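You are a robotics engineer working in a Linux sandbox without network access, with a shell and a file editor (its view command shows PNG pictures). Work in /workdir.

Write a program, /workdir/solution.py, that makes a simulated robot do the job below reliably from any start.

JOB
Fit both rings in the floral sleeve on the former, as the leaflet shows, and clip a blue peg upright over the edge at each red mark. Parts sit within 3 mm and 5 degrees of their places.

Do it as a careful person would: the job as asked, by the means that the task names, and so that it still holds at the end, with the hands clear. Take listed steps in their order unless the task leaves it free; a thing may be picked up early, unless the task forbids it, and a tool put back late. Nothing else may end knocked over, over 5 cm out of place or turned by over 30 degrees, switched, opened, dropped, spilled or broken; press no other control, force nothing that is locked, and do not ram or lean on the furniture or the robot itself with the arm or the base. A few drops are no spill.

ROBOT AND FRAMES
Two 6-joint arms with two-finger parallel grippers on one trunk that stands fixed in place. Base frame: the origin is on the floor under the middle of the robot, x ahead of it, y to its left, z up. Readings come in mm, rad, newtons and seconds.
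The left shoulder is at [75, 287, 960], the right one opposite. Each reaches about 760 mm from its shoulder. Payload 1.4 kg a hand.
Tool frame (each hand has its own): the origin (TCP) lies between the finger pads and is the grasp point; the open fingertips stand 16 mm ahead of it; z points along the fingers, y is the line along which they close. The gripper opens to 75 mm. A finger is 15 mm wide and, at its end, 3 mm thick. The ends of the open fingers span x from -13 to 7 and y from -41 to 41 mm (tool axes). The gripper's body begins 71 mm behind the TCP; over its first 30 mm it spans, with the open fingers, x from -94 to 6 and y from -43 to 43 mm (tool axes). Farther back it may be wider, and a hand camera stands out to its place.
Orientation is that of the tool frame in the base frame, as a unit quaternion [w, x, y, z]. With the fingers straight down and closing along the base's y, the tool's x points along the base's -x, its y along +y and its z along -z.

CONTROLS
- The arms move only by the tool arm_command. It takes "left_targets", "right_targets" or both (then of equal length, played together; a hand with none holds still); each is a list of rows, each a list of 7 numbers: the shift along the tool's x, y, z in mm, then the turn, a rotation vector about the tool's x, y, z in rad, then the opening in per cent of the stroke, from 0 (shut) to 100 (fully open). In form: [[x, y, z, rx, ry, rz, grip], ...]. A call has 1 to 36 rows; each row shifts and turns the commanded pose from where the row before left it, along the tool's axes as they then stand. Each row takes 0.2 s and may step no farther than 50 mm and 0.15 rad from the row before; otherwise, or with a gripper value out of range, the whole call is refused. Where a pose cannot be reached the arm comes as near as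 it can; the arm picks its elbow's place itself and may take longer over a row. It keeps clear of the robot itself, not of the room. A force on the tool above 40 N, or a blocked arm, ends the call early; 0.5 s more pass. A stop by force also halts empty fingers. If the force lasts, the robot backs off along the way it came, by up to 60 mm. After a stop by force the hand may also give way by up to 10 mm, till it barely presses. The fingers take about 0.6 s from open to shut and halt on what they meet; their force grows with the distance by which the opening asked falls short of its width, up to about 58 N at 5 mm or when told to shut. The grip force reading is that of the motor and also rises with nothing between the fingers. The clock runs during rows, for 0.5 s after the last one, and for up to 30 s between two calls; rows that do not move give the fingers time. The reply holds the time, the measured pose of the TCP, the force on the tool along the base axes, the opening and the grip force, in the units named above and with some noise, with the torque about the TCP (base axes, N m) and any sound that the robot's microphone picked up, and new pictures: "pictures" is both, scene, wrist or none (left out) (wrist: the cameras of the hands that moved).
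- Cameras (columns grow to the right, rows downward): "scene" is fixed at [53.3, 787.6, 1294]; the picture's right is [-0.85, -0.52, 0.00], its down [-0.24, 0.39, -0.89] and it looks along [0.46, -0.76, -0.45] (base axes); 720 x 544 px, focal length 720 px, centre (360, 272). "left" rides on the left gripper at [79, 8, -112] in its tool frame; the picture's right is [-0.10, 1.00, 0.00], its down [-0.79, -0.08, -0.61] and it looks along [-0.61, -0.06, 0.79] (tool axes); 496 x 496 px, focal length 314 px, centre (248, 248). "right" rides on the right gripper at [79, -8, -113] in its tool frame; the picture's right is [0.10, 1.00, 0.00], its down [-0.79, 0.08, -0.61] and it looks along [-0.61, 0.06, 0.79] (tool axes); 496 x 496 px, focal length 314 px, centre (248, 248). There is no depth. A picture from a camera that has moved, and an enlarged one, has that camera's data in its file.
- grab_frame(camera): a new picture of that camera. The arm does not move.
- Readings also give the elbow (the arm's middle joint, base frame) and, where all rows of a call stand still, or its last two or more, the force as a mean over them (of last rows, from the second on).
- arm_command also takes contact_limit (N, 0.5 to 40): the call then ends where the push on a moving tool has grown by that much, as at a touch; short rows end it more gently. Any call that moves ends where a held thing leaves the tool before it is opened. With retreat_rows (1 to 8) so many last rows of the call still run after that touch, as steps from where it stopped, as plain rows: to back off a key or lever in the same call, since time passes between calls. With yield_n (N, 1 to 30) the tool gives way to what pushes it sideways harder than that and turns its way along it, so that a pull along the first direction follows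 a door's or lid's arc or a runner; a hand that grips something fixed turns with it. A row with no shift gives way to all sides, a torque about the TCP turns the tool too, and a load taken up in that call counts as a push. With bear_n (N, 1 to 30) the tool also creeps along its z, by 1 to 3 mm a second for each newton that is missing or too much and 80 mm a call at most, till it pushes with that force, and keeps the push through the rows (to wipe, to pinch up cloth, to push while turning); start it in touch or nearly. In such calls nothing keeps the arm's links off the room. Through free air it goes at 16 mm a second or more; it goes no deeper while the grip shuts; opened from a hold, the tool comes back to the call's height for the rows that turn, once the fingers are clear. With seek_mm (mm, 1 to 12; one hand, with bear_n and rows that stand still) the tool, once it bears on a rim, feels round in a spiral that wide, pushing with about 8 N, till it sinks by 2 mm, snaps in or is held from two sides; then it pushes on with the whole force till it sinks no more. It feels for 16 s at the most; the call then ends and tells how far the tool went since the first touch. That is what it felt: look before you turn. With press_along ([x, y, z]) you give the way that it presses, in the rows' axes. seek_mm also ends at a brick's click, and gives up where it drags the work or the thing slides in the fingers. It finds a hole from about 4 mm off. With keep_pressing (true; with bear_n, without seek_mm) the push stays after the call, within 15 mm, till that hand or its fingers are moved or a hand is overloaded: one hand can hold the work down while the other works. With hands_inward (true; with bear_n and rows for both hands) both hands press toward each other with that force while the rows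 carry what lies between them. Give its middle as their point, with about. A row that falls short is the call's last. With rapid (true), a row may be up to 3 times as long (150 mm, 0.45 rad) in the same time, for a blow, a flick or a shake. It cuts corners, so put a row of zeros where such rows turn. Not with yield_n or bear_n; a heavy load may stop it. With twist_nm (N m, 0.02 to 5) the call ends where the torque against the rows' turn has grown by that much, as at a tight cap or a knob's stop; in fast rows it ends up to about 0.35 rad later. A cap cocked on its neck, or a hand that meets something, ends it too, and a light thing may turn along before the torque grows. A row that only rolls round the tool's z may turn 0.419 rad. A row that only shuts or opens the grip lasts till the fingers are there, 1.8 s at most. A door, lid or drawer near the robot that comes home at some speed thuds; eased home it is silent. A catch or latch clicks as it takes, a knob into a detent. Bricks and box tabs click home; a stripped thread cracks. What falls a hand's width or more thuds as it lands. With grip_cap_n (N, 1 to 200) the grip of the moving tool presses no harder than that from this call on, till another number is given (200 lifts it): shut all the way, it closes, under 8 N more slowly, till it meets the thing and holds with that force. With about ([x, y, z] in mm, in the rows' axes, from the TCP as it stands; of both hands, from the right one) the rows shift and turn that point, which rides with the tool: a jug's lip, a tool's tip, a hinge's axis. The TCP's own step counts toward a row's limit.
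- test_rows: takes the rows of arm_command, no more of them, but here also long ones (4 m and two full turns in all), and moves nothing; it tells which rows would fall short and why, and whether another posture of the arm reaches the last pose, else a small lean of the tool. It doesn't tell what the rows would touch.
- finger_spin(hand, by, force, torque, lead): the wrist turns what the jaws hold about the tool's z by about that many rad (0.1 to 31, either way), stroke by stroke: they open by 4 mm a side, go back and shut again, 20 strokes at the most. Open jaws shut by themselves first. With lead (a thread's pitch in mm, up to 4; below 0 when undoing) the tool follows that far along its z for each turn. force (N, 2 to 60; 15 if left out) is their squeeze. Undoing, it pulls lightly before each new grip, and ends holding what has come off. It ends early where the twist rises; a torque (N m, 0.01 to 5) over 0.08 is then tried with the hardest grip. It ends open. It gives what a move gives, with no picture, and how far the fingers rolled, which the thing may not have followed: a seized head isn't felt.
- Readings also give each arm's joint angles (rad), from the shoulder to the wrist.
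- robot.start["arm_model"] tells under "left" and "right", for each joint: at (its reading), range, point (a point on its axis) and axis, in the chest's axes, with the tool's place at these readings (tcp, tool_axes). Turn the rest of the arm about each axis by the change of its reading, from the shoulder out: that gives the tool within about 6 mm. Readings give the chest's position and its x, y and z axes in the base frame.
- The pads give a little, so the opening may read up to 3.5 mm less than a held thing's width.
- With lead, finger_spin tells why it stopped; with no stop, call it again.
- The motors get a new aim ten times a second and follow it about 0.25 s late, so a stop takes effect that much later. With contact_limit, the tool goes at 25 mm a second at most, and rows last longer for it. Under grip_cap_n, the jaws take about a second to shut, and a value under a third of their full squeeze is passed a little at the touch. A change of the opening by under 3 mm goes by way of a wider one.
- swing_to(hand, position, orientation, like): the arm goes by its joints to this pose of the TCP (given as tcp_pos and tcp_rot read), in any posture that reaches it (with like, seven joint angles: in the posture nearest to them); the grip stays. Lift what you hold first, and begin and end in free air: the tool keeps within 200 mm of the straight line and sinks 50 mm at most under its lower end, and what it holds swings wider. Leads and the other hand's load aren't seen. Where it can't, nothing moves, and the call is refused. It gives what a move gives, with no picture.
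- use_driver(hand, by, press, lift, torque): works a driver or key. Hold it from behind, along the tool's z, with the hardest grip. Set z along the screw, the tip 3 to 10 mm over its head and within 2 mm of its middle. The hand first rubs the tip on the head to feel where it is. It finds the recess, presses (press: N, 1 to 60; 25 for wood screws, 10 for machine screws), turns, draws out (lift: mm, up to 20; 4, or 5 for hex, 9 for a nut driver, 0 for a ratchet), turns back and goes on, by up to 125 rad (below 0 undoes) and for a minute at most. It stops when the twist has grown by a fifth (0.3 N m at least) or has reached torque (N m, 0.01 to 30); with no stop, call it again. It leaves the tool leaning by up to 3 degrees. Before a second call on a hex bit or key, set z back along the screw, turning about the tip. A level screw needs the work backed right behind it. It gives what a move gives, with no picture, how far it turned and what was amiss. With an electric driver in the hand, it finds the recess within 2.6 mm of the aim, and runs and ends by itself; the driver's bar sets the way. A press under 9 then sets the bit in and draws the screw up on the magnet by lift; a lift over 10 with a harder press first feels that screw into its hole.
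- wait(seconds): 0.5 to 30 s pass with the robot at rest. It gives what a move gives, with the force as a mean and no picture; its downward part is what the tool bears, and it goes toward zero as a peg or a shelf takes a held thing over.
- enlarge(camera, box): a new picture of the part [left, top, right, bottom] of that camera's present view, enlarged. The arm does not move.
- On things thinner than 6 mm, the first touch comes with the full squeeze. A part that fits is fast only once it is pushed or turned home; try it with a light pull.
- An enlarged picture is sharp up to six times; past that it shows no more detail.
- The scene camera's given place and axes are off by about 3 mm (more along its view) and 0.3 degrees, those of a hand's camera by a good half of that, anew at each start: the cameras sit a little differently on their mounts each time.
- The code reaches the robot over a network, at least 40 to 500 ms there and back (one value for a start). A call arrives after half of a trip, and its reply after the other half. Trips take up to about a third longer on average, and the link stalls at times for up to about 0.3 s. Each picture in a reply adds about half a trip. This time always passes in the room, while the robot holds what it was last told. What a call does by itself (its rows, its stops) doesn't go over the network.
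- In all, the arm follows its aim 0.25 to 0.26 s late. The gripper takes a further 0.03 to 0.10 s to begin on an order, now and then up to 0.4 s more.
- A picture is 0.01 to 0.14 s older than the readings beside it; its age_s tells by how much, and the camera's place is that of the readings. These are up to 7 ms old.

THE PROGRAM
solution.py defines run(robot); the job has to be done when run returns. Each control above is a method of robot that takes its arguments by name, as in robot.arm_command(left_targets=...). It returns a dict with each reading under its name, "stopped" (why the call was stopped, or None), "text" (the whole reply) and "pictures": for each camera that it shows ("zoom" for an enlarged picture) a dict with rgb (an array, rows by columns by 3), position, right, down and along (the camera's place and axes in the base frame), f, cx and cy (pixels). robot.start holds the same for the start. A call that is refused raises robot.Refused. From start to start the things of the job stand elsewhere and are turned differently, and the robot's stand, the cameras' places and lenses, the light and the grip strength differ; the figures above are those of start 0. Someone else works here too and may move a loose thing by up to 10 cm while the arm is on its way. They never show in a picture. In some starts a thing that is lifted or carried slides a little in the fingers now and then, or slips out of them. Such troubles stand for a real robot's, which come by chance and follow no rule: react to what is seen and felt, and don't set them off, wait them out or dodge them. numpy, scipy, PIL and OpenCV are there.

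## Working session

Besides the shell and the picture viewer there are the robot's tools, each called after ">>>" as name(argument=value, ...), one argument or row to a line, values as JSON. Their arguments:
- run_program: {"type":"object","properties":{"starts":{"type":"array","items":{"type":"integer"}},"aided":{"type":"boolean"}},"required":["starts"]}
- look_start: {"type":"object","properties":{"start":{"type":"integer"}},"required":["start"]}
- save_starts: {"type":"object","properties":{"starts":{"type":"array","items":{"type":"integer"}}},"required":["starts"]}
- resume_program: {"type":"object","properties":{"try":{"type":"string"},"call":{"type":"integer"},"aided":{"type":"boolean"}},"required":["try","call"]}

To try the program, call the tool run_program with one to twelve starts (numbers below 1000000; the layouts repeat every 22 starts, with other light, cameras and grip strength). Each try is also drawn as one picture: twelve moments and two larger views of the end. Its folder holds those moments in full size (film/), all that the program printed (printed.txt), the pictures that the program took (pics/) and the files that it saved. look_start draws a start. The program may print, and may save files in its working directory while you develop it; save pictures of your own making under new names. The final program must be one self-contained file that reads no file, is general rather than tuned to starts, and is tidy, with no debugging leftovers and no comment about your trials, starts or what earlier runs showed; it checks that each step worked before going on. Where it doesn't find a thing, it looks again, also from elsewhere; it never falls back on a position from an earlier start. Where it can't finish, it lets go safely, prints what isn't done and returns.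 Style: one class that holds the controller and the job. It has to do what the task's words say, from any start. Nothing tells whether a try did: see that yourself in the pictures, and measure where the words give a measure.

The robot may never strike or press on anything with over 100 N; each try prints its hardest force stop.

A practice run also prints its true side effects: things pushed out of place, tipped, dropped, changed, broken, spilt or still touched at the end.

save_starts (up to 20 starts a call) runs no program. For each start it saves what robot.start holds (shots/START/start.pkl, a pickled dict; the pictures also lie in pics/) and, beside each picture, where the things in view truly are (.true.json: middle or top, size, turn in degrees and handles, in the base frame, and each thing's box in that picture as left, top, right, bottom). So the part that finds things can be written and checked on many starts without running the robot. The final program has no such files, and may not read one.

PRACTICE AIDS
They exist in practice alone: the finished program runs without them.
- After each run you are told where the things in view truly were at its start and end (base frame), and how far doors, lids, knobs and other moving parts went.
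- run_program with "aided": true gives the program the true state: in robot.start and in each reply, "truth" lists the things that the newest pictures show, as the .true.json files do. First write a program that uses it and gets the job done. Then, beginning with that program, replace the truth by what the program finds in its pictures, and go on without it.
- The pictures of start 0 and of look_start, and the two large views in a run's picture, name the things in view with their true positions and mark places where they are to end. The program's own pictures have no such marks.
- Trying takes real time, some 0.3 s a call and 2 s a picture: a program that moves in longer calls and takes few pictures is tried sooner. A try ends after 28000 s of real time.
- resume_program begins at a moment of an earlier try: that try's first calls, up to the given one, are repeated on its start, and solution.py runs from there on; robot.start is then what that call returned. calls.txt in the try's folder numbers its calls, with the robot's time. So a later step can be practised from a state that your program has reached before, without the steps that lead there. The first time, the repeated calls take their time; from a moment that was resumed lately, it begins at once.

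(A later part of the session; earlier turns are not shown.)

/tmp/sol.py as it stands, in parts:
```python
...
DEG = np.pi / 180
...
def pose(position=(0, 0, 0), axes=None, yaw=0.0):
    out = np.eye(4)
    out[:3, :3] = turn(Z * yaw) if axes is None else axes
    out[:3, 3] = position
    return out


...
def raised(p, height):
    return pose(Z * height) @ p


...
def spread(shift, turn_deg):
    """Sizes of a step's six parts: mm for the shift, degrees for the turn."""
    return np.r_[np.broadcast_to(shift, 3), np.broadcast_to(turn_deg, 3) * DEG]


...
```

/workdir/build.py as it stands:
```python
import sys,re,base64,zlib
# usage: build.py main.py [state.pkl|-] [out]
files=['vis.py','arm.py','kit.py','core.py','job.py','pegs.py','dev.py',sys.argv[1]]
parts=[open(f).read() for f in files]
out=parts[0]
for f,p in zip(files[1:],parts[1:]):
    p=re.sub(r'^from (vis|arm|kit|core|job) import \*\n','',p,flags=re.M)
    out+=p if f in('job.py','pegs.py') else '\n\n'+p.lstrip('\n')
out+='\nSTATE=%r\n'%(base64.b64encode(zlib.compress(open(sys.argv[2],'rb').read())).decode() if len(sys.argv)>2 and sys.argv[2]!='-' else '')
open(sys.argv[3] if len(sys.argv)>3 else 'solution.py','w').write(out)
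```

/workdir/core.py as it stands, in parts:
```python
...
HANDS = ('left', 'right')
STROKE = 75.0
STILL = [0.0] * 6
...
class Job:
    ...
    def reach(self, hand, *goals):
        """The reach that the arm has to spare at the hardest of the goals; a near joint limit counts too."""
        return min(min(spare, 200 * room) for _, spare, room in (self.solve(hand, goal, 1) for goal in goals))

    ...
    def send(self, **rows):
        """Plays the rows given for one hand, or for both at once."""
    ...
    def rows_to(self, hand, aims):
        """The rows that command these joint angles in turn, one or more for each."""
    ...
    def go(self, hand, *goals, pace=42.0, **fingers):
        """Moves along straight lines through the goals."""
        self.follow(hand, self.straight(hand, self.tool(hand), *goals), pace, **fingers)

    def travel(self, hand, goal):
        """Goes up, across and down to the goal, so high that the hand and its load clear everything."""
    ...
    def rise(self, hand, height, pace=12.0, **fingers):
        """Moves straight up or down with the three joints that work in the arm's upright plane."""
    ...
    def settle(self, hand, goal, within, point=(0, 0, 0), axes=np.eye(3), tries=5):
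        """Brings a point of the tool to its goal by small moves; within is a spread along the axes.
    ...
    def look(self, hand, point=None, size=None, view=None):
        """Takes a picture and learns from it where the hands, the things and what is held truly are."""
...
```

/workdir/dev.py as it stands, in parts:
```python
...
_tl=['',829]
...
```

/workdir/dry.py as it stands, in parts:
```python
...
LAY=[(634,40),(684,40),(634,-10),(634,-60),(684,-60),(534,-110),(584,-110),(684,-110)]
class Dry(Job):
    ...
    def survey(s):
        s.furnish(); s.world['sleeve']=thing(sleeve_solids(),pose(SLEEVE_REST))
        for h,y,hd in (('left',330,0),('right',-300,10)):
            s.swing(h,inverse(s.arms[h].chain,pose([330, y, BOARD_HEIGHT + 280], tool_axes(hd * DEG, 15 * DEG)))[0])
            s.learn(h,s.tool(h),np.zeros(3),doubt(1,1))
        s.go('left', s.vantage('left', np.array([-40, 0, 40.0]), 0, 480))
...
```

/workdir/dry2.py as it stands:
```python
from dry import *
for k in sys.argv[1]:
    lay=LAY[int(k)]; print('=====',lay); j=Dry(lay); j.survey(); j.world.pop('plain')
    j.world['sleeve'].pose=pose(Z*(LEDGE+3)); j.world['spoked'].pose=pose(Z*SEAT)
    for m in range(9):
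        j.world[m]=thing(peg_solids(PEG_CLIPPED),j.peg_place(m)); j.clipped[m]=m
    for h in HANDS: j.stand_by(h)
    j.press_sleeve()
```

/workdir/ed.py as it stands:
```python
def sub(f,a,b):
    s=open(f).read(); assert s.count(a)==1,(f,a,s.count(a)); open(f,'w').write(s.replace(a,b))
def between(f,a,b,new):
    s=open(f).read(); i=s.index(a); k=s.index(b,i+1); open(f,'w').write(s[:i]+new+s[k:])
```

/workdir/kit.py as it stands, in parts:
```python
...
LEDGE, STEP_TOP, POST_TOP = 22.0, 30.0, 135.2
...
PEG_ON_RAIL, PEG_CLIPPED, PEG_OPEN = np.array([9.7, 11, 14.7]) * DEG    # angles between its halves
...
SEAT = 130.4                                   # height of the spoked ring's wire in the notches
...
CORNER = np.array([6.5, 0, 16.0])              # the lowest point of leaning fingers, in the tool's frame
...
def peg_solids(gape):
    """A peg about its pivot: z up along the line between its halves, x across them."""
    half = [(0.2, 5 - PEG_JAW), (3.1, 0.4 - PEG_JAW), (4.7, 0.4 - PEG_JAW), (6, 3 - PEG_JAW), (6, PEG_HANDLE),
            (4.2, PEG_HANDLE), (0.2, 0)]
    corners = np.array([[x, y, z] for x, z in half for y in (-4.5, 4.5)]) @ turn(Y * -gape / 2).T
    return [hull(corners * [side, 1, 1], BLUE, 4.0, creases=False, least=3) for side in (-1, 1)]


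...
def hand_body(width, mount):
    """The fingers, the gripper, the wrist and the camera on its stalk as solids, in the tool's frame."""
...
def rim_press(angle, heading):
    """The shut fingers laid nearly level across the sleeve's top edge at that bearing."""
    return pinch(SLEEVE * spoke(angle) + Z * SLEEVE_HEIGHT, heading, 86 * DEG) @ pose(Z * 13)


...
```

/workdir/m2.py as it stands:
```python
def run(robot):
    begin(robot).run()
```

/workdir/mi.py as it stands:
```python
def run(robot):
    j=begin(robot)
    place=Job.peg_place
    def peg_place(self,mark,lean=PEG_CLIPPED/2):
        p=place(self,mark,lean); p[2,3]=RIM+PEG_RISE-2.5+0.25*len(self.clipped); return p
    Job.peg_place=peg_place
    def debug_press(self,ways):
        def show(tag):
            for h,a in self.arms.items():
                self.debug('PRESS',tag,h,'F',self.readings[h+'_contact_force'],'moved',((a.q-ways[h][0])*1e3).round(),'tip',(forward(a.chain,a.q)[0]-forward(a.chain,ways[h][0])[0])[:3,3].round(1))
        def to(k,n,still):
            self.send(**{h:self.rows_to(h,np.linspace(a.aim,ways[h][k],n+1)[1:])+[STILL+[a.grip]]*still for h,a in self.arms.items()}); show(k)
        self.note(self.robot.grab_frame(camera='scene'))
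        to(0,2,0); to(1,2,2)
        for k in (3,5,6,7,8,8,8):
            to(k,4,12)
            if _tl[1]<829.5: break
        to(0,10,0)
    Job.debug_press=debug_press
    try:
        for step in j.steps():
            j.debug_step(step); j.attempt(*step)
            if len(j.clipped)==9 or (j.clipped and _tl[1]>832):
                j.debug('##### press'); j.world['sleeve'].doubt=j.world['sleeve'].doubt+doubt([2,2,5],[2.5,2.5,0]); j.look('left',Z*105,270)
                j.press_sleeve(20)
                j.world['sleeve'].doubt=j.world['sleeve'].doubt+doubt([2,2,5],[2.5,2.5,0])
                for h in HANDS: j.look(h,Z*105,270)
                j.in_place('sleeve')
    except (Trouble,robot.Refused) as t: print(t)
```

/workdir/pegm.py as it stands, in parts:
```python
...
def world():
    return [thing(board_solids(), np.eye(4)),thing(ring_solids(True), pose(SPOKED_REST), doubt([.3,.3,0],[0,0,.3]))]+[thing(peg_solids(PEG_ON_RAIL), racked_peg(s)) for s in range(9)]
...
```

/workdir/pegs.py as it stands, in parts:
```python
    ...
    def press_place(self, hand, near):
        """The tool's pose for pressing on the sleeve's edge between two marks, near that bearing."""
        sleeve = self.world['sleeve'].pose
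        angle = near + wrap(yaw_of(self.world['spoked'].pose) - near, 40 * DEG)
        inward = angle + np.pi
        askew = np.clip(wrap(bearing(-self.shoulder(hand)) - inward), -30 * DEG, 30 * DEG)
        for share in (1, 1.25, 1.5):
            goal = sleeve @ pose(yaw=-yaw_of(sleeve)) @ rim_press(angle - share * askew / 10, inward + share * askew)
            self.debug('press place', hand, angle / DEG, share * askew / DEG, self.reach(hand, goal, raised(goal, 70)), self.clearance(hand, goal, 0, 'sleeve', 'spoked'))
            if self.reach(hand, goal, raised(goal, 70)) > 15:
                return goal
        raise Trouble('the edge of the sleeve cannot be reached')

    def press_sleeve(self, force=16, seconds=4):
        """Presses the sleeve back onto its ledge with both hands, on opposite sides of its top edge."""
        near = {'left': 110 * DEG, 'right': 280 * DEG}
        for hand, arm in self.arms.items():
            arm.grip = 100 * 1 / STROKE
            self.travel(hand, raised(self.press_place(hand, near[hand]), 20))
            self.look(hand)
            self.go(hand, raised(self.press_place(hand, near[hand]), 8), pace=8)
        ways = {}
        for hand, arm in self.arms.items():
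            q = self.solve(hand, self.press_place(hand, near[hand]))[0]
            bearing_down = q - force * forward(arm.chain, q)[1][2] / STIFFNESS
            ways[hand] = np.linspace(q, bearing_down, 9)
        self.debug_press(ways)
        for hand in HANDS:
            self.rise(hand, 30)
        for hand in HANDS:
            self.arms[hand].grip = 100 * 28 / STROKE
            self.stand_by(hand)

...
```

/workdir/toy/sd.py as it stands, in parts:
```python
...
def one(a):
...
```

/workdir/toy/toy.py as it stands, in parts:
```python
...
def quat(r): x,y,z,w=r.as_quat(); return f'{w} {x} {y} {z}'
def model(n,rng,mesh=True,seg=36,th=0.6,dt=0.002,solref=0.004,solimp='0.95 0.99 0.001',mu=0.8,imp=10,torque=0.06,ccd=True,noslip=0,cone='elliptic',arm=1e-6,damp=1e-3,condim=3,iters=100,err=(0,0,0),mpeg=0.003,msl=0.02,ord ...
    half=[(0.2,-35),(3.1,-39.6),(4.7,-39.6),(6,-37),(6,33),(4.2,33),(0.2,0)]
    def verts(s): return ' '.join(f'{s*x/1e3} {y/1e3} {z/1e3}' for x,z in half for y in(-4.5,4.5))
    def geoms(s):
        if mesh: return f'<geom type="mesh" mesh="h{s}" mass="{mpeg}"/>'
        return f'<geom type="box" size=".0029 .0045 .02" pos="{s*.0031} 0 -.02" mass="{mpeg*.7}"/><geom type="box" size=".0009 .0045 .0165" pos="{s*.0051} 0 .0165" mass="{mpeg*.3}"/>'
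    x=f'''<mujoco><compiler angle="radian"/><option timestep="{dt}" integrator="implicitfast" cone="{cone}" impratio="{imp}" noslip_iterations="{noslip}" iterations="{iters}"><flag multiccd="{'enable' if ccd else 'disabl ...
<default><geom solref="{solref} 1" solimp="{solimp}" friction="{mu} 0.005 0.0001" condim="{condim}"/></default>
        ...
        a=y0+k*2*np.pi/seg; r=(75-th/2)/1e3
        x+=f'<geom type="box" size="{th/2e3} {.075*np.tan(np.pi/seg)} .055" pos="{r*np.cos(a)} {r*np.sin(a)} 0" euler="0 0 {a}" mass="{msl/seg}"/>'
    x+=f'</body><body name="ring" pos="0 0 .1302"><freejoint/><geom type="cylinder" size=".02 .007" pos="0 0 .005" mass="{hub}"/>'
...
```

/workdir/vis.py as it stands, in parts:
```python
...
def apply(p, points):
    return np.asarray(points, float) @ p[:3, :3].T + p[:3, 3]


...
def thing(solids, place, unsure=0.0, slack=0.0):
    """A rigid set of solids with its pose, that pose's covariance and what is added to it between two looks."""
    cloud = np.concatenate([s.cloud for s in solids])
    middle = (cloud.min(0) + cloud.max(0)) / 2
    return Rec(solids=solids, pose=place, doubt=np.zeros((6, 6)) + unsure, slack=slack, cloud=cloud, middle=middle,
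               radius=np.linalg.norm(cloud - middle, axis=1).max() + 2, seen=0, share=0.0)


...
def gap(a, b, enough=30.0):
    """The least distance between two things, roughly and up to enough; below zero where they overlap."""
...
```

```bash
cd /workdir && python3 jp.py '043*' | cut -c1-260; for s in 3 13 0 1 2; do echo == $s; sed -n '/##### press/,$p' runs/043_start$s/log.txt | grep -E 'PRESS|TRUE|SURPR|  L' | cut -c1-175; done
```

```text
043_start9 right 3 z0 2.0 sl [ 0. -2.  8.] ring [ 0.  1. -1.] {0: 7, 1: 7, 2: 7, 3: 7, 4: 8, 5: 8, 6: 9, 7: 8, 8: 7} res [ 0.   0.2  0.1 -0.4  0.  -0.4  0.6 -0.1 -0.5  0.4] []  2:13.7 4:12.1 5:10.7  >  2:9.0 3:8.2 4:8.4 5:8.4 
== 3
[421 t522]   L152l sc0.68 [-0.1  0.5  0.4][-0.   0.   0.1] board:149/0.96 former:265/0.84 sleeve:212/0.87 spoked:265/0.80 8:65/0.77 7:23/0.87 6:10/0.90 5:88/0.94 4:45/0.76 3:5
[422 t522] TRUE sleeve [533.0, -110.0, 832.0] ring [ 534. -111.  889.] 0:+0.5 1:-0.5 2:-0.5 3:-0.5 4:+1.5 5:+0.5 6:+0.5 7:-0.5 8:+1.5
[423 t527] TRUE sleeve [533.0, -111.0, 832.0] ring [ 534. -111.  889.] 0:+0.5 1:-0.5 2:-0.5 3:-0.5 4:+2.5 5:+0.5 6:+0.5 7:-0.5 8:+0.5
[424 t528]   L153l sc0.52 [-2.1  2.6  2.3][-0.4 -1.1 -0. ] sleeve:47/0.64 8:33/0.73 7:12/1.00 6:15/0.93 5:27/0.78 4:27/0.81 3:14/1.00 2:55/0.91 1:40/0.23 0:40/0.65
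[424 t528]   L154l sc0.60 [-2.8  4.   2. ][-0.2 -0.7  0. ] sleeve:46/0.65 8:33/0.79 7:11/1.00 6:15/1.00 5:28/0.75 4:26/0.81 3:17/0.94 2:55/0.91 1:37/0.41 0:41/0.73
[425 t528] TRUE sleeve [533.0, -112.0, 832.0] ring [ 534. -111.  889.] 0:+0.5 1:-1.5 2:-1.5 3:+0.5 4:+3.5 5:+2.5 6:+1.5 7:+0.5 8:+1.5
[426 t530] TRUE sleeve [533.0, -112.0, 832.0] ring [ 534. -111.  889.] 0:+0.5 1:-1.5 2:-1.5 3:+0.5 4:+3.5 5:+2.5 6:+2.5 7:+0.5 8:+1.5
[427 t534] TRUE sleeve [533.0, -112.0, 832.0] ring [ 534. -111.  889.] 0:+0.5 1:-1.5 2:-1.5 3:-0.5 4:+3.5 5:+2.5 6:+2.5 7:+0.5 8:+1.5
[428 t535]   L155r sc0.60 [ 0.4  0.9 -1.4][ 0.2 -0.1 -0.6] sleeve:64/0.94 8:22/0.64 7:46/0.52 6:39/0.90 5:27/0.96 4:49/0.76 0:10/0.70
[431 t536] TRUE sleeve [534.0, -112.0, 832.0] ring [ 534. -111.  889.] 0:+0.5 1:-0.5 2:-0.5 3:-0.5 4:+3.5 5:+2.5 6:+2.5 7:+0.5 8:+1.5
[431 t537] PRESS 0 left F [-0.5, 1.5, 4.1] moved [ -5. -44. -13. -93.   5.  -4.] tip [ 9.6 -2.6 51.5]
[431 t537] PRESS 0 right F [0.0, 0.4, 1.0] moved [-0. -5. -8. 18. -1. -7.] tip [ 1.3 -0.3  2.6]
[432 t537] TRUE sleeve [534.0, -112.0, 832.0] ring [ 534. -111.  889.] 0:+1.5 1:-0.5 2:-0.5 3:-0.5 4:+2.5 5:+1.5 6:+1.5 7:+0.5 8:+1.5
[432 t538] PRESS 1 left F [-1.1, -0.4, 7.4] moved [  -3.  -34.  -18. -103.    3.   -3.] tip [ 9.6 -4.6 49.9]
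[432 t538] PRESS 1 right F [0.0, 0.0, 3.1] moved [  0.  -5.  -4.  30.   3. -21.] tip [ 0.7 -0.4  0.3]
[433 t538] TRUE sleeve [534.0, -111.0, 832.0] ring [ 533. -111.  888.] 0:+1.5 1:+0.5 2:-8.5 3:-0.5 4:+1.5 5:+0.5 6:+0.5 7:-0.5 8:+1.5
[434 t543] TRUE sleeve [534.0, -111.0, 832.0] ring [ 533. -111.  888.] 0:+1.5 1:+0.5 3:-0.5 4:+1.5 5:+0.5 6:+0.5 7:-0.5 8:+2.5
[435 t544] TRUE sleeve [534.0, -111.0, 832.0] ring [ 533. -111.  888.] 0:+1.5 1:+0.5 3:-0.5 4:+1.5 5:+0.5 6:+0.5 7:+0.5 8:+2.5
== 13
[427 t514]   L129l sc0.76 [0.  0.3 0.3][-0. -0. -0.] board:162/0.98 former:257/0.91 sleeve:203/0.91 spoked:224/0.94 8:45/0.89 7:33/0.97 6:6/0.33 5:43/0.95 4:28/1.00 3:46/0.96 
[428 t514] TRUE sleeve [635.0, -59.0, 831.0] ring [635. -59. 889.] 0:+0.5 1:+0.5 2:-1.5 3:-1.5 4:+1.5 5:+1.5 6:+0.5 7:-0.5 8:-0.5
[429 t519] TRUE sleeve [635.0, -59.0, 832.0] ring [635. -59. 889.] 0:+0.5 1:+0.5 2:-1.5 3:-1.5 4:+1.5 5:+1.5 6:+1.5 7:+0.5 8:-0.5
[430 t520] TRUE sleeve [634.0, -59.0, 832.0] ring [635. -59. 889.] 0:+0.5 1:+0.5 2:-1.5 3:-1.5 4:+1.5 5:+1.5 6:+1.5 7:+0.5 8:-0.5
[430 t520]   L130l sc0.63 [0.8 1.6 1.5][ 0.6 -0.2  0.2] sleeve:40/0.93 8:20/0.90 6:28/0.86 5:11/0.91 4:25/0.92 2:62/0.97 1:47/0.30 0:54/0.76
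[431 t520] TRUE sleeve [635.0, -60.0, 832.0] ring [635. -59. 889.] 0:+1.5 1:+0.5 2:-1.5 3:-0.5 4:+2.5 5:+2.5 6:+2.5 7:+0.5 8:+0.5
[432 t522] TRUE sleeve [635.0, -60.0, 832.0] ring [635. -59. 889.] 0:+1.5 1:+0.5 2:-1.5 3:-0.5 4:+2.5 5:+3.5 6:+2.5 7:+1.5 8:+0.5
[433 t525] TRUE sleeve [635.0, -60.0, 832.0] ring [635. -60. 889.] 0:+1.5 1:+0.5 2:-1.5 3:-0.5 4:+2.5 5:+3.5 6:+2.5 7:+1.5 8:+0.5
[434 t526]   L131r sc0.59 [-0.4 -2.  -2. ][ 0.6 -0.6 -0.2] sleeve:65/0.88 spoked:14/0.86 8:30/0.63 7:32/0.78 6:34/0.91 5:28/0.68 4:41/0.80 0:12/0.92
[434 t526]   L132r sc0.70 [-1.2 -4.7 -2.6][ 0.5 -0.5 -0.8] sleeve:77/0.95 spoked:11/0.82 8:26/0.85 7:31/0.87 6:29/0.86 5:30/0.93 4:41/0.88 0:12/0.92
[435 t526] TRUE sleeve [635.0, -60.0, 833.0] ring [636. -60. 889.] 0:+1.5 1:+0.5 2:-1.5 3:-0.5 4:+2.5 5:+3.5 6:+3.5 7:+1.5 8:+1.5
[437 t528] TRUE sleeve [635.0, -61.0, 833.0] ring [636. -60. 889.] 0:+1.5 1:+0.5 2:-1.5 3:-0.5 4:+2.5 5:+3.5 6:+3.5 7:+1.5 8:+1.5
[437 t529] PRESS 0 left F [-2.8, 1.7, 4.2] moved [ -11.  -35.  -13. -100.   17.   -4.] tip [10.7  5.5 50.6]
[437 t529] PRESS 0 right F [1.2, 0.3, 0.5] moved [ 5. -7. -1.  8.  1. -1.] tip [-0.5  2.6  3.1]
[438 t529] TRUE sleeve [635.0, -61.0, 833.0] ring [635. -60. 889.] 0:+2.5 1:+0.5 2:-1.5 3:-0.5 4:+2.5 5:+2.5 6:+2.5 7:+1.5 8:+1.5
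[438 t530] PRESS 1 left F [-1.3, 1.4, 6.1] moved [-10. -32. -16. -97.  12.  -2.] tip [10.3  3.7 49. ]
[438 t530] PRESS 1 right F [-0.9, 0.2, 3.2] moved [ 4. -2. -1.  5.  0.  1.] tip [-0.8  2.6  0.5]
[439 t530] TRUE sleeve [635.0, -60.0, 831.0] ring [635. -60. 889.] 0:+3.5 1:+3.5 2:-0.5 3:+1.5 4:+8.5 5:+2.5 6:+1.5 7:-1.5 8:+0.5
[439 t534] PRESS 3 left F [-0.2, 0.0, 0.0] moved [ -4.  52.  33. 161.   8.  -7.] tip [-20.8  15.8 -80. ]
[439 t534] PRESS 3 right F [0.1, 0.3, 6.0] moved [  3.   1.   2.  29.  -2. -11.] tip [-2.5  1.6 -4.8]
[440 t534] TRUE sleeve [635.0, -60.0, 831.0] ring [636. -60. 889.] 0:+3.5 1:+3.5 2:-0.5 3:+1.5 4:+8.5 5:+2.5 6:+0.5 7:-1.5 8:+0.5
[440 t538] PRESS 5 left F [1.3, -0.8, 5.8] moved [ -3.  61.  40. 217.   3.  -2.] tip [-30.3  19.  -99.5]
[440 t538] PRESS 5 right F [-0.8, 0.3, 12.2] moved [ 3.  6.  4. 20. -1. -4.] tip [-2.9  1.7 -7.3]
[441 t538] TRUE sleeve [635.0, -60.0, 831.0] ring [635. -60. 889.] 0:+3.5 1:+3.5 2:+0.5 3:+1.5 4:+8.5 5:+2.5 6:+0.5 7:-1.5 8:+0.5
[441 t542] PRESS 6 left F [4.2, -1.5, 6.8] moved [ -1.  62.  38. 226.   1.  -2.] tip [ -31.3   18.3 -101.3]
[441 t542] PRESS 6 right F [-1.3, 0.0, 13.6] moved [ 3.  7.  6. 20. -1. -4.] tip [-3.4  1.6 -9.1]
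[442 t542] TRUE sleeve [635.0, -61.0, 830.0] ring [635. -60. 888.] 0:+3.5 1:+2.5 2:-2.5 3:-0.5 4:+7.5 5:+2.5 6:+1.5 7:-0.5 8:+1.5
[443 t546] TRUE sleeve [634.0, -61.0, 830.0] ring [635. -60. 888.] 0:+3.5 1:+2.5 2:-1.5 3:+0.5 4:+8.5 5:+2.5 6:+1.5 7:-0.5 8:+1.5
[444 t547] TRUE sleeve [635.0, -61.0, 830.0] ring [635. -60. 888.] 0:+3.5 1:+2.5 2:-2.5 3:-0.5 4:+7.5 5:+2.5 6:+2.5 7:-0.5 8:+1.5
== 0
[428 t634]   L133l sc0.70 [-0.2  0.4  0.2][ 0. -0.  0.] board:142/0.99 former:325/0.90 sleeve:222/0.86 spoked:255/0.81 8:44/0.98 0:31/0.94 7:27/0.63 6:5/1.00 1:33/0.67 5:44/0.
[431 t641]   L134l sc0.61 [-1.5  2.3 -1.4][-0.1 -0.   0. ] sleeve:69/0.70 spoked:11/0.18 8:47/0.94 0:27/0.89 7:19/0.95 1:11/1.00 4:48/0.83 2:19/0.79 3:48/0.77
[435 t647]   L135r sc0.56 [ 1.  -0.2 -0.4][ 0.7  0.  -0.3] sleeve:65/0.77 8:19/0.53 0:40/0.65 7:44/0.82 6:19/0.84 1:50/0.78 3:14/0.64
[435 t647]   L136r sc0.65 [ 0.5 -1.  -0.4][ 0.1  0.3 -0.8] sleeve:66/0.88 8:21/0.86 0:30/0.87 7:44/0.84 6:18/0.89 1:48/0.75 3:14/0.57
[438 t651] PRESS 0 left F [-1.0, 1.0, 1.5] moved [ -3. -10.   0.   9.  -6.   5.] tip [0.1 0.8 3.3]
[438 t651] PRESS 0 right F [-1.5, -0.2, 0.5] moved [ -0. -13.   4.  11.   0.   3.] tip [-0.5 -0.2  4.5]
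[439 t651] TRUE sleeve [634.0, 41.0, 831.0] ring [635.  40. 888.] 0:-0.5 1:+1.5 2:+0.5 3:+0.5 4:+1.5 5:+0.5 6:+0.5 7:-1.5 8:-0.5
[439 t652] PRESS 1 left F [-0.5, 0.4, 2.8] moved [-3. -2.  1. 16. -6.  3.] tip [-1.1  1.1 -2.9]
[439 t652] PRESS 1 right F [-0.1, -0.2, 2.9] moved [ 1. -5.  3.  9. -0.  1.] tip [-0.9  0.2  0.4]
[440 t656] PRESS 3 left F [0.0, -0.2, 6.4] moved [-0.  0.  2. 21. -1.  1.] tip [-1.8  0.6 -5.6]
[440 t656] PRESS 3 right F [-0.5, 0.4, 6.9] moved [ 0. -1.  4.  9. -2. -2.] tip [-1.2 -0.1 -2.2]
[441 t656] TRUE sleeve [634.0, 41.0, 831.0] ring [634.  40. 888.] 0:-0.5 1:+1.5 2:+0.5 3:+0.5 4:+1.5 5:+0.5 6:+0.5 7:-1.5 8:+0.5
== 1
[504 t585]   L154l sc0.72 [-0.   0.5  0.2][-0.   0.   0.1] board:156/0.99 former:208/0.88 sleeve:206/0.93 spoked:235/0.95 8:45/0.62 7:19/0.84 6:2/0.50 5:80/0.82 4:42/0.76 3:40
[507 t590]   L155l sc0.57 [0.3 0.4 0.7][0.2 0.  0.2] sleeve:63/0.59 8:43/0.58 7:3/0.00 6:17/0.94 5:2/1.00 4:11/1.00 3:8/1.00 2:59/0.85 1:26/0.65 0:43/0.70
[507 t590]   L156l sc0.67 [-1.4  2.6 -0.4][ 0.3  0.3 -0.1] sleeve:68/0.81 8:45/0.69 7:1/0.00 6:18/0.83 5:3/1.00 4:12/1.00 3:7/0.86 2:61/0.93 1:26/0.88 0:43/0.77
[511 t595]   L157r sc0.63 [-0.2 -0.7 -0.5][ 0.4  0.  -0.3] sleeve:53/0.89 spoked:48/0.56 8:25/0.92 7:32/0.97 6:40/0.90 5:33/0.82 4:52/0.73 2:5/1.00 0:15/1.00
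[514 t598] PRESS 0 left F [-2.6, 1.1, 0.9] moved [ -0. -13.   7.   5.  -0.  -5.] tip [-0.8  0.9  4.1]
[514 t598] PRESS 0 right F [2.5, 0.2, -0.4] moved [ -2. -13.   3.   3.  -0.  -3.] tip [ 0.5 -1.4  6.3]
[515 t599] PRESS 1 left F [-3.1, 0.8, 2.7] moved [ 0. -6.  4. 14.  2. -2.] tip [-1.   0.8 -1. ]
[515 t599] PRESS 1 right F [-1.6, 0.5, 1.9] moved [-2. -4.  8. 15. -0.  4.] tip [-1.7 -1.6 -2.6]
[516 t599] TRUE sleeve [685.0, -58.0, 832.0] ring [686. -59. 888.] 0:-0.5 1:+0.5 2:-0.5 3:+1.5 4:-1.5 5:+2.5 6:+0.5 7:+1.5 8:-2.5
== 2
[477 t616]   L144l sc0.72 [-0.1  0.3  0.4][ 0. -0.  0.] board:150/0.99 former:312/0.85 sleeve:200/0.93 spoked:198/0.92 8:42/0.90 0:25/0.96 7:15/0.40 6:14/0.93 1:27/0.89 5:48/0
[478 t616] TRUE sleeve [634.0, -9.0, 833.0] ring [636.  -9. 889.] 0:+1.5 1:+1.5 2:-1.5 3:-1.5 4:+2.5 5:+2.5 6:+3.5 7:+2.5 8:+1.5
[480 t623]   L145l sc0.56 [-0.4  0.8  1.9][ 0.7 -1.1 -0.2] sleeve:41/0.71 8:23/0.87 7:25/0.88 6:8/1.00 1:24/0.88 4:60/0.95 2:44/0.27 3:57/0.75
[480 t623]   L146l sc0.59 [-1.1  2.   2.2][ 0.8 -0.5 -0.2] sleeve:33/0.91 spoked:25/0.08 8:23/1.00 7:28/0.93 6:10/1.00 1:28/1.00 4:72/0.89 2:45/0.40 3:57/0.79
[481 t623] TRUE sleeve [635.0, -9.0, 833.0] ring [636. -10. 889.] 0:+1.5 1:+1.5 2:-1.5 3:-0.5 4:+2.5 5:+2.5 6:+3.5 7:+2.5 8:+1.5
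[482 t625] TRUE sleeve [635.0, -10.0, 833.0] ring [636. -10. 889.] 0:+1.5 1:+1.5 2:-1.5 3:-0.5 4:+3.5 5:+2.5 6:+3.5 7:+2.5 8:+1.5
[483 t628] TRUE sleeve [635.0, -10.0, 833.0] ring [636. -10. 889.] 0:+2.5 1:+1.5 2:-1.5 3:-0.5 4:+3.5 5:+3.5 6:+3.5 7:+2.5 8:+1.5
[484 t630]   L147r sc0.54 [-2.7 -1.1 -1.3][ 0.9 -0.6 -0.3] sleeve:63/0.83 spoked:36/0.33 8:31/0.68 0:34/0.65 7:38/0.84 6:29/0.79 1:40/0.70 5:3/1.00 3:8/0.88
[484 t630]   L148r sc0.67 [-3.  -2.4 -2. ][ 1.  -0.8 -0.5] sleeve:73/0.95 spoked:34/0.47 8:29/0.86 0:32/0.69 7:38/0.92 6:31/0.90 1:37/0.84 5:4/1.00 3:10/0.70
[487 t633] PRESS 0 left F [-1.3, 2.0, 4.0] moved [ -12.  -38.  -11. -102.   16.   -5.] tip [11.9  6.1 50.7]
[487 t633] PRESS 0 right F [-0.5, -0.2, 1.0] moved [  1. -14.   2.   0.   4.  -1.] tip [0.9 0.6 7.7]
[488 t634] PRESS 1 left F [-1.7, 1.6, 6.1] moved [  -9.  -32.  -14. -104.   18.   -5.] tip [11.8  4.4 48.8]
[488 t634] PRESS 1 right F [-1.4, 0.2, 3.0] moved [ 1. -5.  3.  9.  3. -1.] tip [-0.6  0.5  0.6]
[489 t634] TRUE sleeve [635.0, -9.0, 833.0] ring [635. -10. 888.] 0:+3.5 1:+3.5 2:+2.5 3:-0.5 4:+2.5 5:+1.5 6:+1.5 7:+1.5 8:+1.5
```

```bash
cd /workdir/toy && python3 - <<'E'
s=open('toy.py').read()
s=s.replace("ref=40,fl=0):","ref=40,fl=0,mus=0.8,integ='implicitfast',ls=50):")
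s=s.replace('integrator="implicitfast"','integrator="{integ}" ls_iterations="{ls}"').replace('mass="{msl/seg}"/>','mass="{msl/seg}" friction="{mus} 0.005 0.0001"/>')
open('toy.py','w').write(s)
E
cat > rs.py <<'E'
from sd import *
def job(k):
    g=np.random.default_rng(k+1000); c=lambda *a:a[g.integers(len(a))]
    dt=c(.002,.002,.001)
    o=dict(dt=dt,solref=c(2*dt,.004,.005,.008),solimp=c('0.95 0.99 0.001','0.98 0.999 0.001','0.99 0.999 0.001','0.99 0.999 0.0002','0.998 0.9995 0.001'),arm=c(0,2e-7,1e-6,5e-6,2e-5,1e-4,1e-3),damp=c(1e-4,5e-4,2e-3,5e-3,2e-2),
      mu=c(.3,.4,.5,.8,1),mus=c(.6,.8,1.2),condim=c(3,4),cone=c('elliptic','elliptic','elliptic','pyramidal'),imp=c(3,10,10,30),noslip=c(0,0,0,3),mpeg=c(.002,.004,.008),msl=c(.01,.03),hub=c(.005,.02),mesh=c(False,False,True),
      th=c(.6,1),seg=c(24,36),rseg=c(18,24,36),torque=c(.08,.11),ref=c(20,40,80),iters=c(100,50,20),n=c(6,6,7),fl=c(0,0,.005))
    t=time.time(); r=[]
    for s in range(8):
        r.append(one((s,o)))
        if sum(x[0] for x in r)>=2 or time.time()-t>8: break
    ok=[x for x in r if not x[0]]
    rigid=[round(x[1],1) for x in ok if 1<x[1]<19 and abs(x[3]).max()<max(1,.3*x[1])]
    wild=[x for x in ok if abs(x[3]).max()>max(1,.3*x[1]) or x[1]==20]
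    return f"{len(rigid)} rigid {[float(x) for x in rigid]} wild {len(wild)} early {len(r)-len(ok)} n {len(ok)} creep {np.median([x[2] for x in ok]) if ok else 0:.2f} {o}"
if __name__=='__main__':
    with Pool(2) as p:
        for line in p.imap_unordered(job,range(int(sys.argv[1]),int(sys.argv[2]))): print(line,flush=True)
E
nohup timeout 900 python3 rs.py 0 1500 > rs.txt 2>&1 &
cd /workdir && python3 - <<'E'
from ed import *
between('pegs.py',"        near = {'left': 110","        ways = {}",'''        near = {'left': 110 * DEG, 'right': 280 * DEG}
        back = pose(-Z * 50)
        for hand, arm in self.arms.items():
            arm.grip = 100 * 1 / STROKE
            self.travel(hand, raised(self.press_place(hand, near[hand]) @ back @ back, 14))
            self.go(hand, raised(self.press_place(hand, near[hand]) @ back, 14), pace=20)
            self.look(hand)
            above = raised(self.press_place(hand, near[hand]), 14)
            self.settle(hand, above @ back, spread([3, 3, 4], 3), CORNER)
            self.go(hand, above, pace=10)
            self.settle(hand, raised(above, -6), spread([3, 3, 4], 3), CORNER)
''')
between('pegs.py',"        for hand in HANDS:\n            self.rise(hand, 30)","        for hand in HANDS:\n            self.arms[hand].grip = 100 * 28",'''        for hand in HANDS:
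            above = raised(self.press_place(hand, near[hand]), 14)
            self.go(hand, above, above @ back @ back, pace=14)
''')
between('mi.py',"        to(0,2,0); to(1,2,2)","    Job.debug_press=",'''        to(0,2,0); to(1,2,2)
        for k in (4,6,8,8,8,8):
            rows={}
            for h,a in self.arms.items():
                up=np.linspace(a.aim,ways[h][k],8)
                rows[h]=self.rows_to(h,up[1:])+[STILL+[a.grip]]*22+self.rows_to(h,up[-2::-1])
            self.send(**rows); show(k)
            if _tl[1]<829.5: break
''')
sub('mi.py',"j.press_sleeve(20)","j.press_sleeve(24)")
E
python3 build.py m2.py; python3 dry2.py 157 2>&1 | grep -v 'press place'| cut -c1-200; python3 build.py mi.py
```

```text
===== (684, 40)
[14] NEAR left [14, 3] <module> press_sleeve go
[23] NEAR right [13, 2] <module> press_sleeve go
[27] NEAR left [3, 16, 30, 30] <module> press_sleeve go
[30] NEAR right [2, 14, 30, 30] <module> press_sleeve go
===== (534, -110)
[14] NEAR left [14, 5] <module> press_sleeve go
[24] NEAR right [14, 4] <module> press_sleeve go
[27] NEAR left [5, 17, 30, 30] <module> press_sleeve go
[30] NEAR right [4, 16, 30, 30] <module> press_sleeve go
===== (684, -110)
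[14] NEAR left [14, 3] <module> press_sleeve go
[24] NEAR right [14, 4] <module> press_sleeve go
[27] NEAR left [3, 16, 30, 30] <module> press_sleeve go
[30] NEAR right [4, 16, 30, 30] <module> press_sleeve go
```

```bash
cd /workdir && python3 build.py m2.py && cat > dry3.py <<'E'
from dry import *
j=Dry(LAY[2]); j.survey(); j.world.pop('plain')
j.world['sleeve'].pose=pose(Z*(LEDGE+3)); j.world['spoked'].pose=pose(Z*SEAT)
for m in range(9):
    j.world[m]=thing(peg_solids(PEG_CLIPPED),j.peg_place(m)); j.clipped[m]=m
for ask in (0,20,30):
  for sh in (-6,-3,0,3,6):
    g=j.world['sleeve'].pose@rim_press((120+sh)*DEG,(300+ask)*DEG)
    b=thing(hand_body(1,j.arms['left'].mount),g)
    print(ask,sh,apply(g,CORNER),{k:round(gap(b,v)) for k,v in j.world.items() if gap(b,v)<29})
E
python3 dry3.py; grep -n "def gap" -A14 vis.py; python3 build.py mi.py
```

```text
0 -6 [-24.02  57.29 134.09] {'former': 14, 'spoked': 4, 2: 5, 3: 19, 'sleeve': 0}
0 -3 [-27.57  55.59 134.09] {'former': 14, 'spoked': 3, 2: 8, 3: 16, 'sleeve': 0}
0 0 [-31.02  53.72 134.09] {'former': 14, 'spoked': 3, 2: 12, 3: 12, 'sleeve': 0}
0 3 [-34.36  51.67 134.09] {'former': 14, 'spoked': 3, 2: 16, 3: 8, 'sleeve': 0}
0 6 [-37.6   49.45 134.09] {'former': 14, 'spoked': 4, 2: 19, 3: 5, 'sleeve': 0}
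20 -6 [-20.57  60.18 134.09] {'former': 12, 'spoked': 4, 2: 1, 3: 16, 'sleeve': 0}
20 -3 [-24.11  58.49 134.09] {'former': 12, 'spoked': 4, 2: 4, 3: 13, 'sleeve': 0}
20 0 [-27.57  56.62 134.09] {'former': 12, 'spoked': 4, 2: 8, 3: 11, 'sleeve': 0}
20 3 [-30.91  54.56 134.09] {'former': 12, 'spoked': 4, 2: 11, 3: 8, 'sleeve': 0}
20 6 [-34.15  52.34 134.09] {'former': 13, 'spoked': 4, 2: 15, 3: 5, 'sleeve': 0}
30 -6 [-19.27  62.03 134.09] {'former': 12, 'spoked': 4, 2: 0, 3: 11, 'sleeve': 0}
30 -3 [-22.82  60.34 134.09] {'former': 12, 'spoked': 4, 2: 3, 3: 9, 'sleeve': 0}
30 0 [-26.27  58.47 134.09] {'former': 12, 'spoked': 4, 2: 6, 3: 8, 'sleeve': 0}
30 3 [-29.62  56.42 134.09] {'former': 12, 'spoked': 3, 2: 9, 3: 5, 'sleeve': 0}
30 6 [-32.85  54.19 134.09] {'former': 11, 'spoked': 4, 2: 12, 3: 3, 'sleeve': 0}
271:def gap(a, b, enough=30.0):
272-    """The least distance between two things, roughly and up to enough; below zero where they overlap."""
273-    gaps = [enough]
274-    if np.linalg.norm(apply(a.pose, a.middle) - apply(b.pose, b.middle)) > a.radius + b.radius + enough:
275-        return enough
276-    for item, points in ((a, apply(inv(a.pose) @ b.pose, b.cloud)), (b, apply(inv(b.pose) @ a.pose, a.cloud))):
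277-        points = points[((points > item.cloud.min(0) - enough) & (points < item.cloud.max(0) + enough)).all(1)]
278-        for s in item.solids if len(points) else []:
279-            if s.kind == 'hull':
280-                gaps.append((s.planes[:, :3] @ points.T + s.planes[:, 3:]).max(0).min())
281-            elif s.kind == 'drum':
282-                out = np.hypot(points[:, 0], points[:, 1]) - s.radius
283-                gaps.append(np.max([np.abs(out) if s.hollow else out, s.low - points[:, 2], points[:, 2] - s.high], 0).min())
284-    return min(gaps)
285-
```

```bash
cd /workdir && python3 - <<'E'
from ed import *
sub('pegs.py',"rim_press(angle - share * askew / 10, inward","rim_press(angle, inward")
sub('pegs.py',"for share in (1, 1.25, 1.5):","for share in (0.5, 0.75, 1, 1.25, 1.5):")
sub('pegs.py',"            if self.reach(hand, goal, raised(goal, 70)) > 15:","            if self.reach(hand, goal) > 25:")
E
python3 build.py m2.py; python3 dry2.py 157 2>&1 | uniq | cut -c1-200; python3 build.py mi.py; sort -rn toy/rs.txt | head -12 | cut -c1-420; wc -l toy/rs.txt
```

```text
===== (684, 40)
[8] press place left 120.0 15.0 122.4 9.5
[11] press place left 120.0 15.0 122.4 9.5
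[14] press place left 120.0 15.0 122.4 9.5
[14] NEAR left [14, 9] <module> press_sleeve go
[17] press place right 280.0 -15.0 -29.4 9.5
[17] press place right 280.0 -22.5 -6.6 7.6
[17] press place right 280.0 -30.0 13.6 6.5
[17] press place right 280.0 -37.5 31.6 5.6
[21] press place right 280.0 -15.0 -29.4 9.5
[21] press place right 280.0 -22.5 -6.6 7.6
[21] press place right 280.0 -30.0 13.6 6.5
[21] press place right 280.0 -37.5 31.6 5.6
[23] press place right 280.0 -15.0 -29.4 9.5
[23] press place right 280.0 -22.5 -6.6 7.6
[23] press place right 280.0 -30.0 13.6 6.5
[23] press place right 280.0 -37.5 31.6 5.6
[23] NEAR right [12, 6] <module> press_sleeve go
[27] press place left 120.0 15.0 122.4 9.5
[27] press place right 280.0 -15.0 -29.4 9.5
[27] press place right 280.0 -22.5 -6.6 7.6
[27] press place right 280.0 -30.0 13.6 6.5
[27] press place right 280.0 -37.5 31.6 5.6
[27] press place left 120.0 15.0 122.4 9.5
[27] NEAR left [9, 19, 30, 30] <module> press_sleeve go
[30] press place right 280.0 -15.0 -29.4 9.5
[30] press place right 280.0 -22.5 -6.6 7.6
[30] press place right 280.0 -30.0 13.6 6.5
[30] press place right 280.0 -37.5 31.6 5.6
[30] NEAR right [6, 12, 30, 30] <module> press_sleeve go
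===== (534, -110)
[8] press place left 120.0 9.6 74.9 10.7
[12] press place left 120.0 9.6 74.9 10.7
[14] press place left 120.0 9.6 74.9 10.7
[14] NEAR left [14, 9] <module> press_sleeve go
[18] press place right 280.0 -15.0 7.3 9.5
[18] press place right 280.0 -22.5 20.4 7.6
[18] press place right 280.0 -30.0 46.4 6.5
[21] press place right 280.0 -15.0 7.3 9.5
[21] press place right 280.0 -22.5 20.4 7.6
[21] press place right 280.0 -30.0 46.4 6.5
[24] press place right 280.0 -15.0 7.3 9.5
[24] press place right 280.0 -22.5 20.4 7.6
[24] press place right 280.0 -30.0 46.4 6.5
[24] NEAR right [13, 7] <module> press_sleeve go
[27] press place left 120.0 9.6 74.9 10.7
[27] press place right 280.0 -15.0 7.3 9.5
[27] press place right 280.0 -22.5 20.4 7.6
[27] press place right 280.0 -30.0 46.4 6.5
[27] press place left 120.0 9.6 74.9 10.7
[27] NEAR left [9, 20, 30, 30] <module> press_sleeve go
[30] press place right 280.0 -15.0 7.3 9.5
[30] press place right 280.0 -22.5 20.4 7.6
[30] press place right 280.0 -30.0 46.4 6.5
[30] NEAR right [7, 13, 30, 30] <module> press_sleeve go
===== (684, -110)
[8] press place left 120.0 13.3 81.5 10.0
[11] press place left 120.0 13.3 81.5 10.0
[14] press place left 120.0 13.3 81.5 10.0
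[14] NEAR left [14, 8] <module> press_sleeve go
[18] press place right 280.0 -15.0 -93.3 9.5
[18] press place right 280.0 -22.5 -8.6 7.6
[18] press place right 280.0 -30.0 19.9 6.5
[21] press place right 280.0 -15.0 -93.3 9.5
[21] press place right 280.0 -22.5 -8.6 7.6
[21] press place right 280.0 -30.0 19.9 6.5
[24] press place right 280.0 -15.0 -93.3 9.5
[24] press place right 280.0 -22.5 -8.6 7.6
[24] press place right 280.0 -30.0 19.9 6.5
[24] NEAR right [13, 7] <module> press_sleeve go
[27] press place left 120.0 13.3 81.5 10.0
[27] press place right 280.0 -15.0 -93.3 9.5
[27] press place right 280.0 -22.5 -8.6 7.6
[27] press place right 280.0 -30.0 19.9 6.5
[27] press place left 120.0 13.3 81.5 10.0
[27] NEAR left [8, 20, 30, 30] <module> press_sleeve go
[30] press place right 280.0 -15.0 -93.3 9.5
[30] press place right 280.0 -22.5 -8.6 7.6
[30] press place right 280.0 -30.0 19.9 6.5
[30] NEAR right [7, 13, 30, 30] <module> press_sleeve go
multiprocessing.pool.RemoteTraceback: 
mujoco.FatalError: mj_stackAlloc: out of memory, stack overflow at mju_sqrMatTDSparseNumeric, line 919
mujoco.FatalError: mj_stackAlloc: out of memory, stack overflow at mju_sqrMatTDSparseNumeric, line 919
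Traceback (most recent call last):
Traceback (most recent call last):
The above exception was the direct cause of the following exception:
0 rigid [] wild 8 early 0 n 8 creep 2.32 {'dt': 0.002, 'solref': 0.004, 'solimp': '0.99 0.999 0.0002', 'arm': 0.001, 'damp': 0.02, 'mu': 0.3, 'mus': 1.2, 'condim': 4, 'cone': 'elliptic', 'imp': 10, 'noslip': 0, 'mpeg': 0.004, 'msl': 0.01, 'hub': 0.005, 'mesh': True, 'th': 1, 'seg': 36, 'rseg': 36, 'torque': 0.08, 'ref': 80, 'iters': 50, 'n': 6, 'fl': 0.005}
0 rigid [] wild 8 early 0 n 8 creep 0.00 {'dt': 0.002, 'solref': 0.004, 'solimp': '0.99 0.999 0.0002', 'arm': 0, 'damp': 0.02, 'mu': 1, 'mus': 0.6, 'condim': 4, 'cone': 'elliptic', 'imp': 30, 'noslip': 0, 'mpeg': 0.008, 'msl': 0.01, 'hub': 0.005, 'mesh': True, 'th': 0.6, 'seg': 24, 'rseg': 18, 'torque': 0.11, 'ref': 20, 'iters': 50, 'n': 6, 'fl': 0.005}
0 rigid [] wild 4 early 2 n 4 creep -4.32 {'dt': 0.001, 'solref': 0.008, 'solimp': '0.998 0.9995 0.001', 'arm': 0, 'damp': 0.005, 'mu': 0.4, 'mus': 0.8, 'condim': 4, 'cone': 'pyramidal', 'imp': 30, 'noslip': 0, 'mpeg': 0.008, 'msl': 0.01, 'hub': 0.02, 'mesh': False, 'th': 0.6, 'seg': 36, 'rseg': 36, 'torque': 0.08, 'ref': 40, 'iters': 100, 'n': 7, 'fl': 0}
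0 rigid [] wild 4 early 2 n 4 creep -3.12 {'dt': 0.002, 'solref': 0.004, 'solimp': '0.998 0.9995 0.001', 'arm': 2e-07, 'damp': 0.02, 'mu': 1, 'mus': 0.8, 'condim': 4, 'cone': 'pyramidal', 'imp': 10, 'noslip': 3, 'mpeg': 0.008, 'msl': 0.01, 'hub': 0.005, 'mesh': True, 'th': 1, 'seg': 36, 'rseg': 18, 'torque': 0.11, 'ref': 40, 'iters': 100, 'n': 6, 'fl': 0}
0 rigid [] wild 4 early 0 n 8 creep 0.08 {'dt': 0.002, 'solref': 0.008, 'solimp': '0.99 0.999 0.0002', 'arm': 0.001, 'damp': 0.02, 'mu': 0.3, 'mus': 0.8, 'condim': 4, 'cone': 'elliptic', 'imp': 10, 'noslip': 0, 'mpeg': 0.004, 'msl': 0.03, 'hub': 0.02, 'mesh': False, 'th': 1, 'seg': 24, 'rseg': 36, 'torque': 0.08, 'ref': 20, 'iters': 20, 'n': 7, 'fl': 0.005}
0 rigid [] wild 4 early 0 n 4 creep 0.00 {'dt': 0.001, 'solref': 0.008, 'solimp': '0.99 0.999 0.001', 'arm': 2e-07, 'damp': 0.02, 'mu': 1, 'mus': 1.2, 'condim': 4, 'cone': 'elliptic', 'imp': 10, 'noslip': 0, 'mpeg': 0.002, 'msl': 0.01, 'hub': 0.005, 'mesh': True, 'th': 1, 'seg': 24, 'rseg': 18, 'torque': 0.08, 'ref': 80, 'iters': 20, 'n': 6, 'fl': 0.005}
114 toy/rs.txt
```

```bash
cd /workdir/toy && sed -i 's/        r.append(one((s,o)))/        try: r.append(one((s,o)))\n        except Exception: r.append((True,))/' rs.py && (nohup timeout 1000 python3 rs.py 100 2500 > rs.txt 2>&1 &)
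```

```text
(no output)
```

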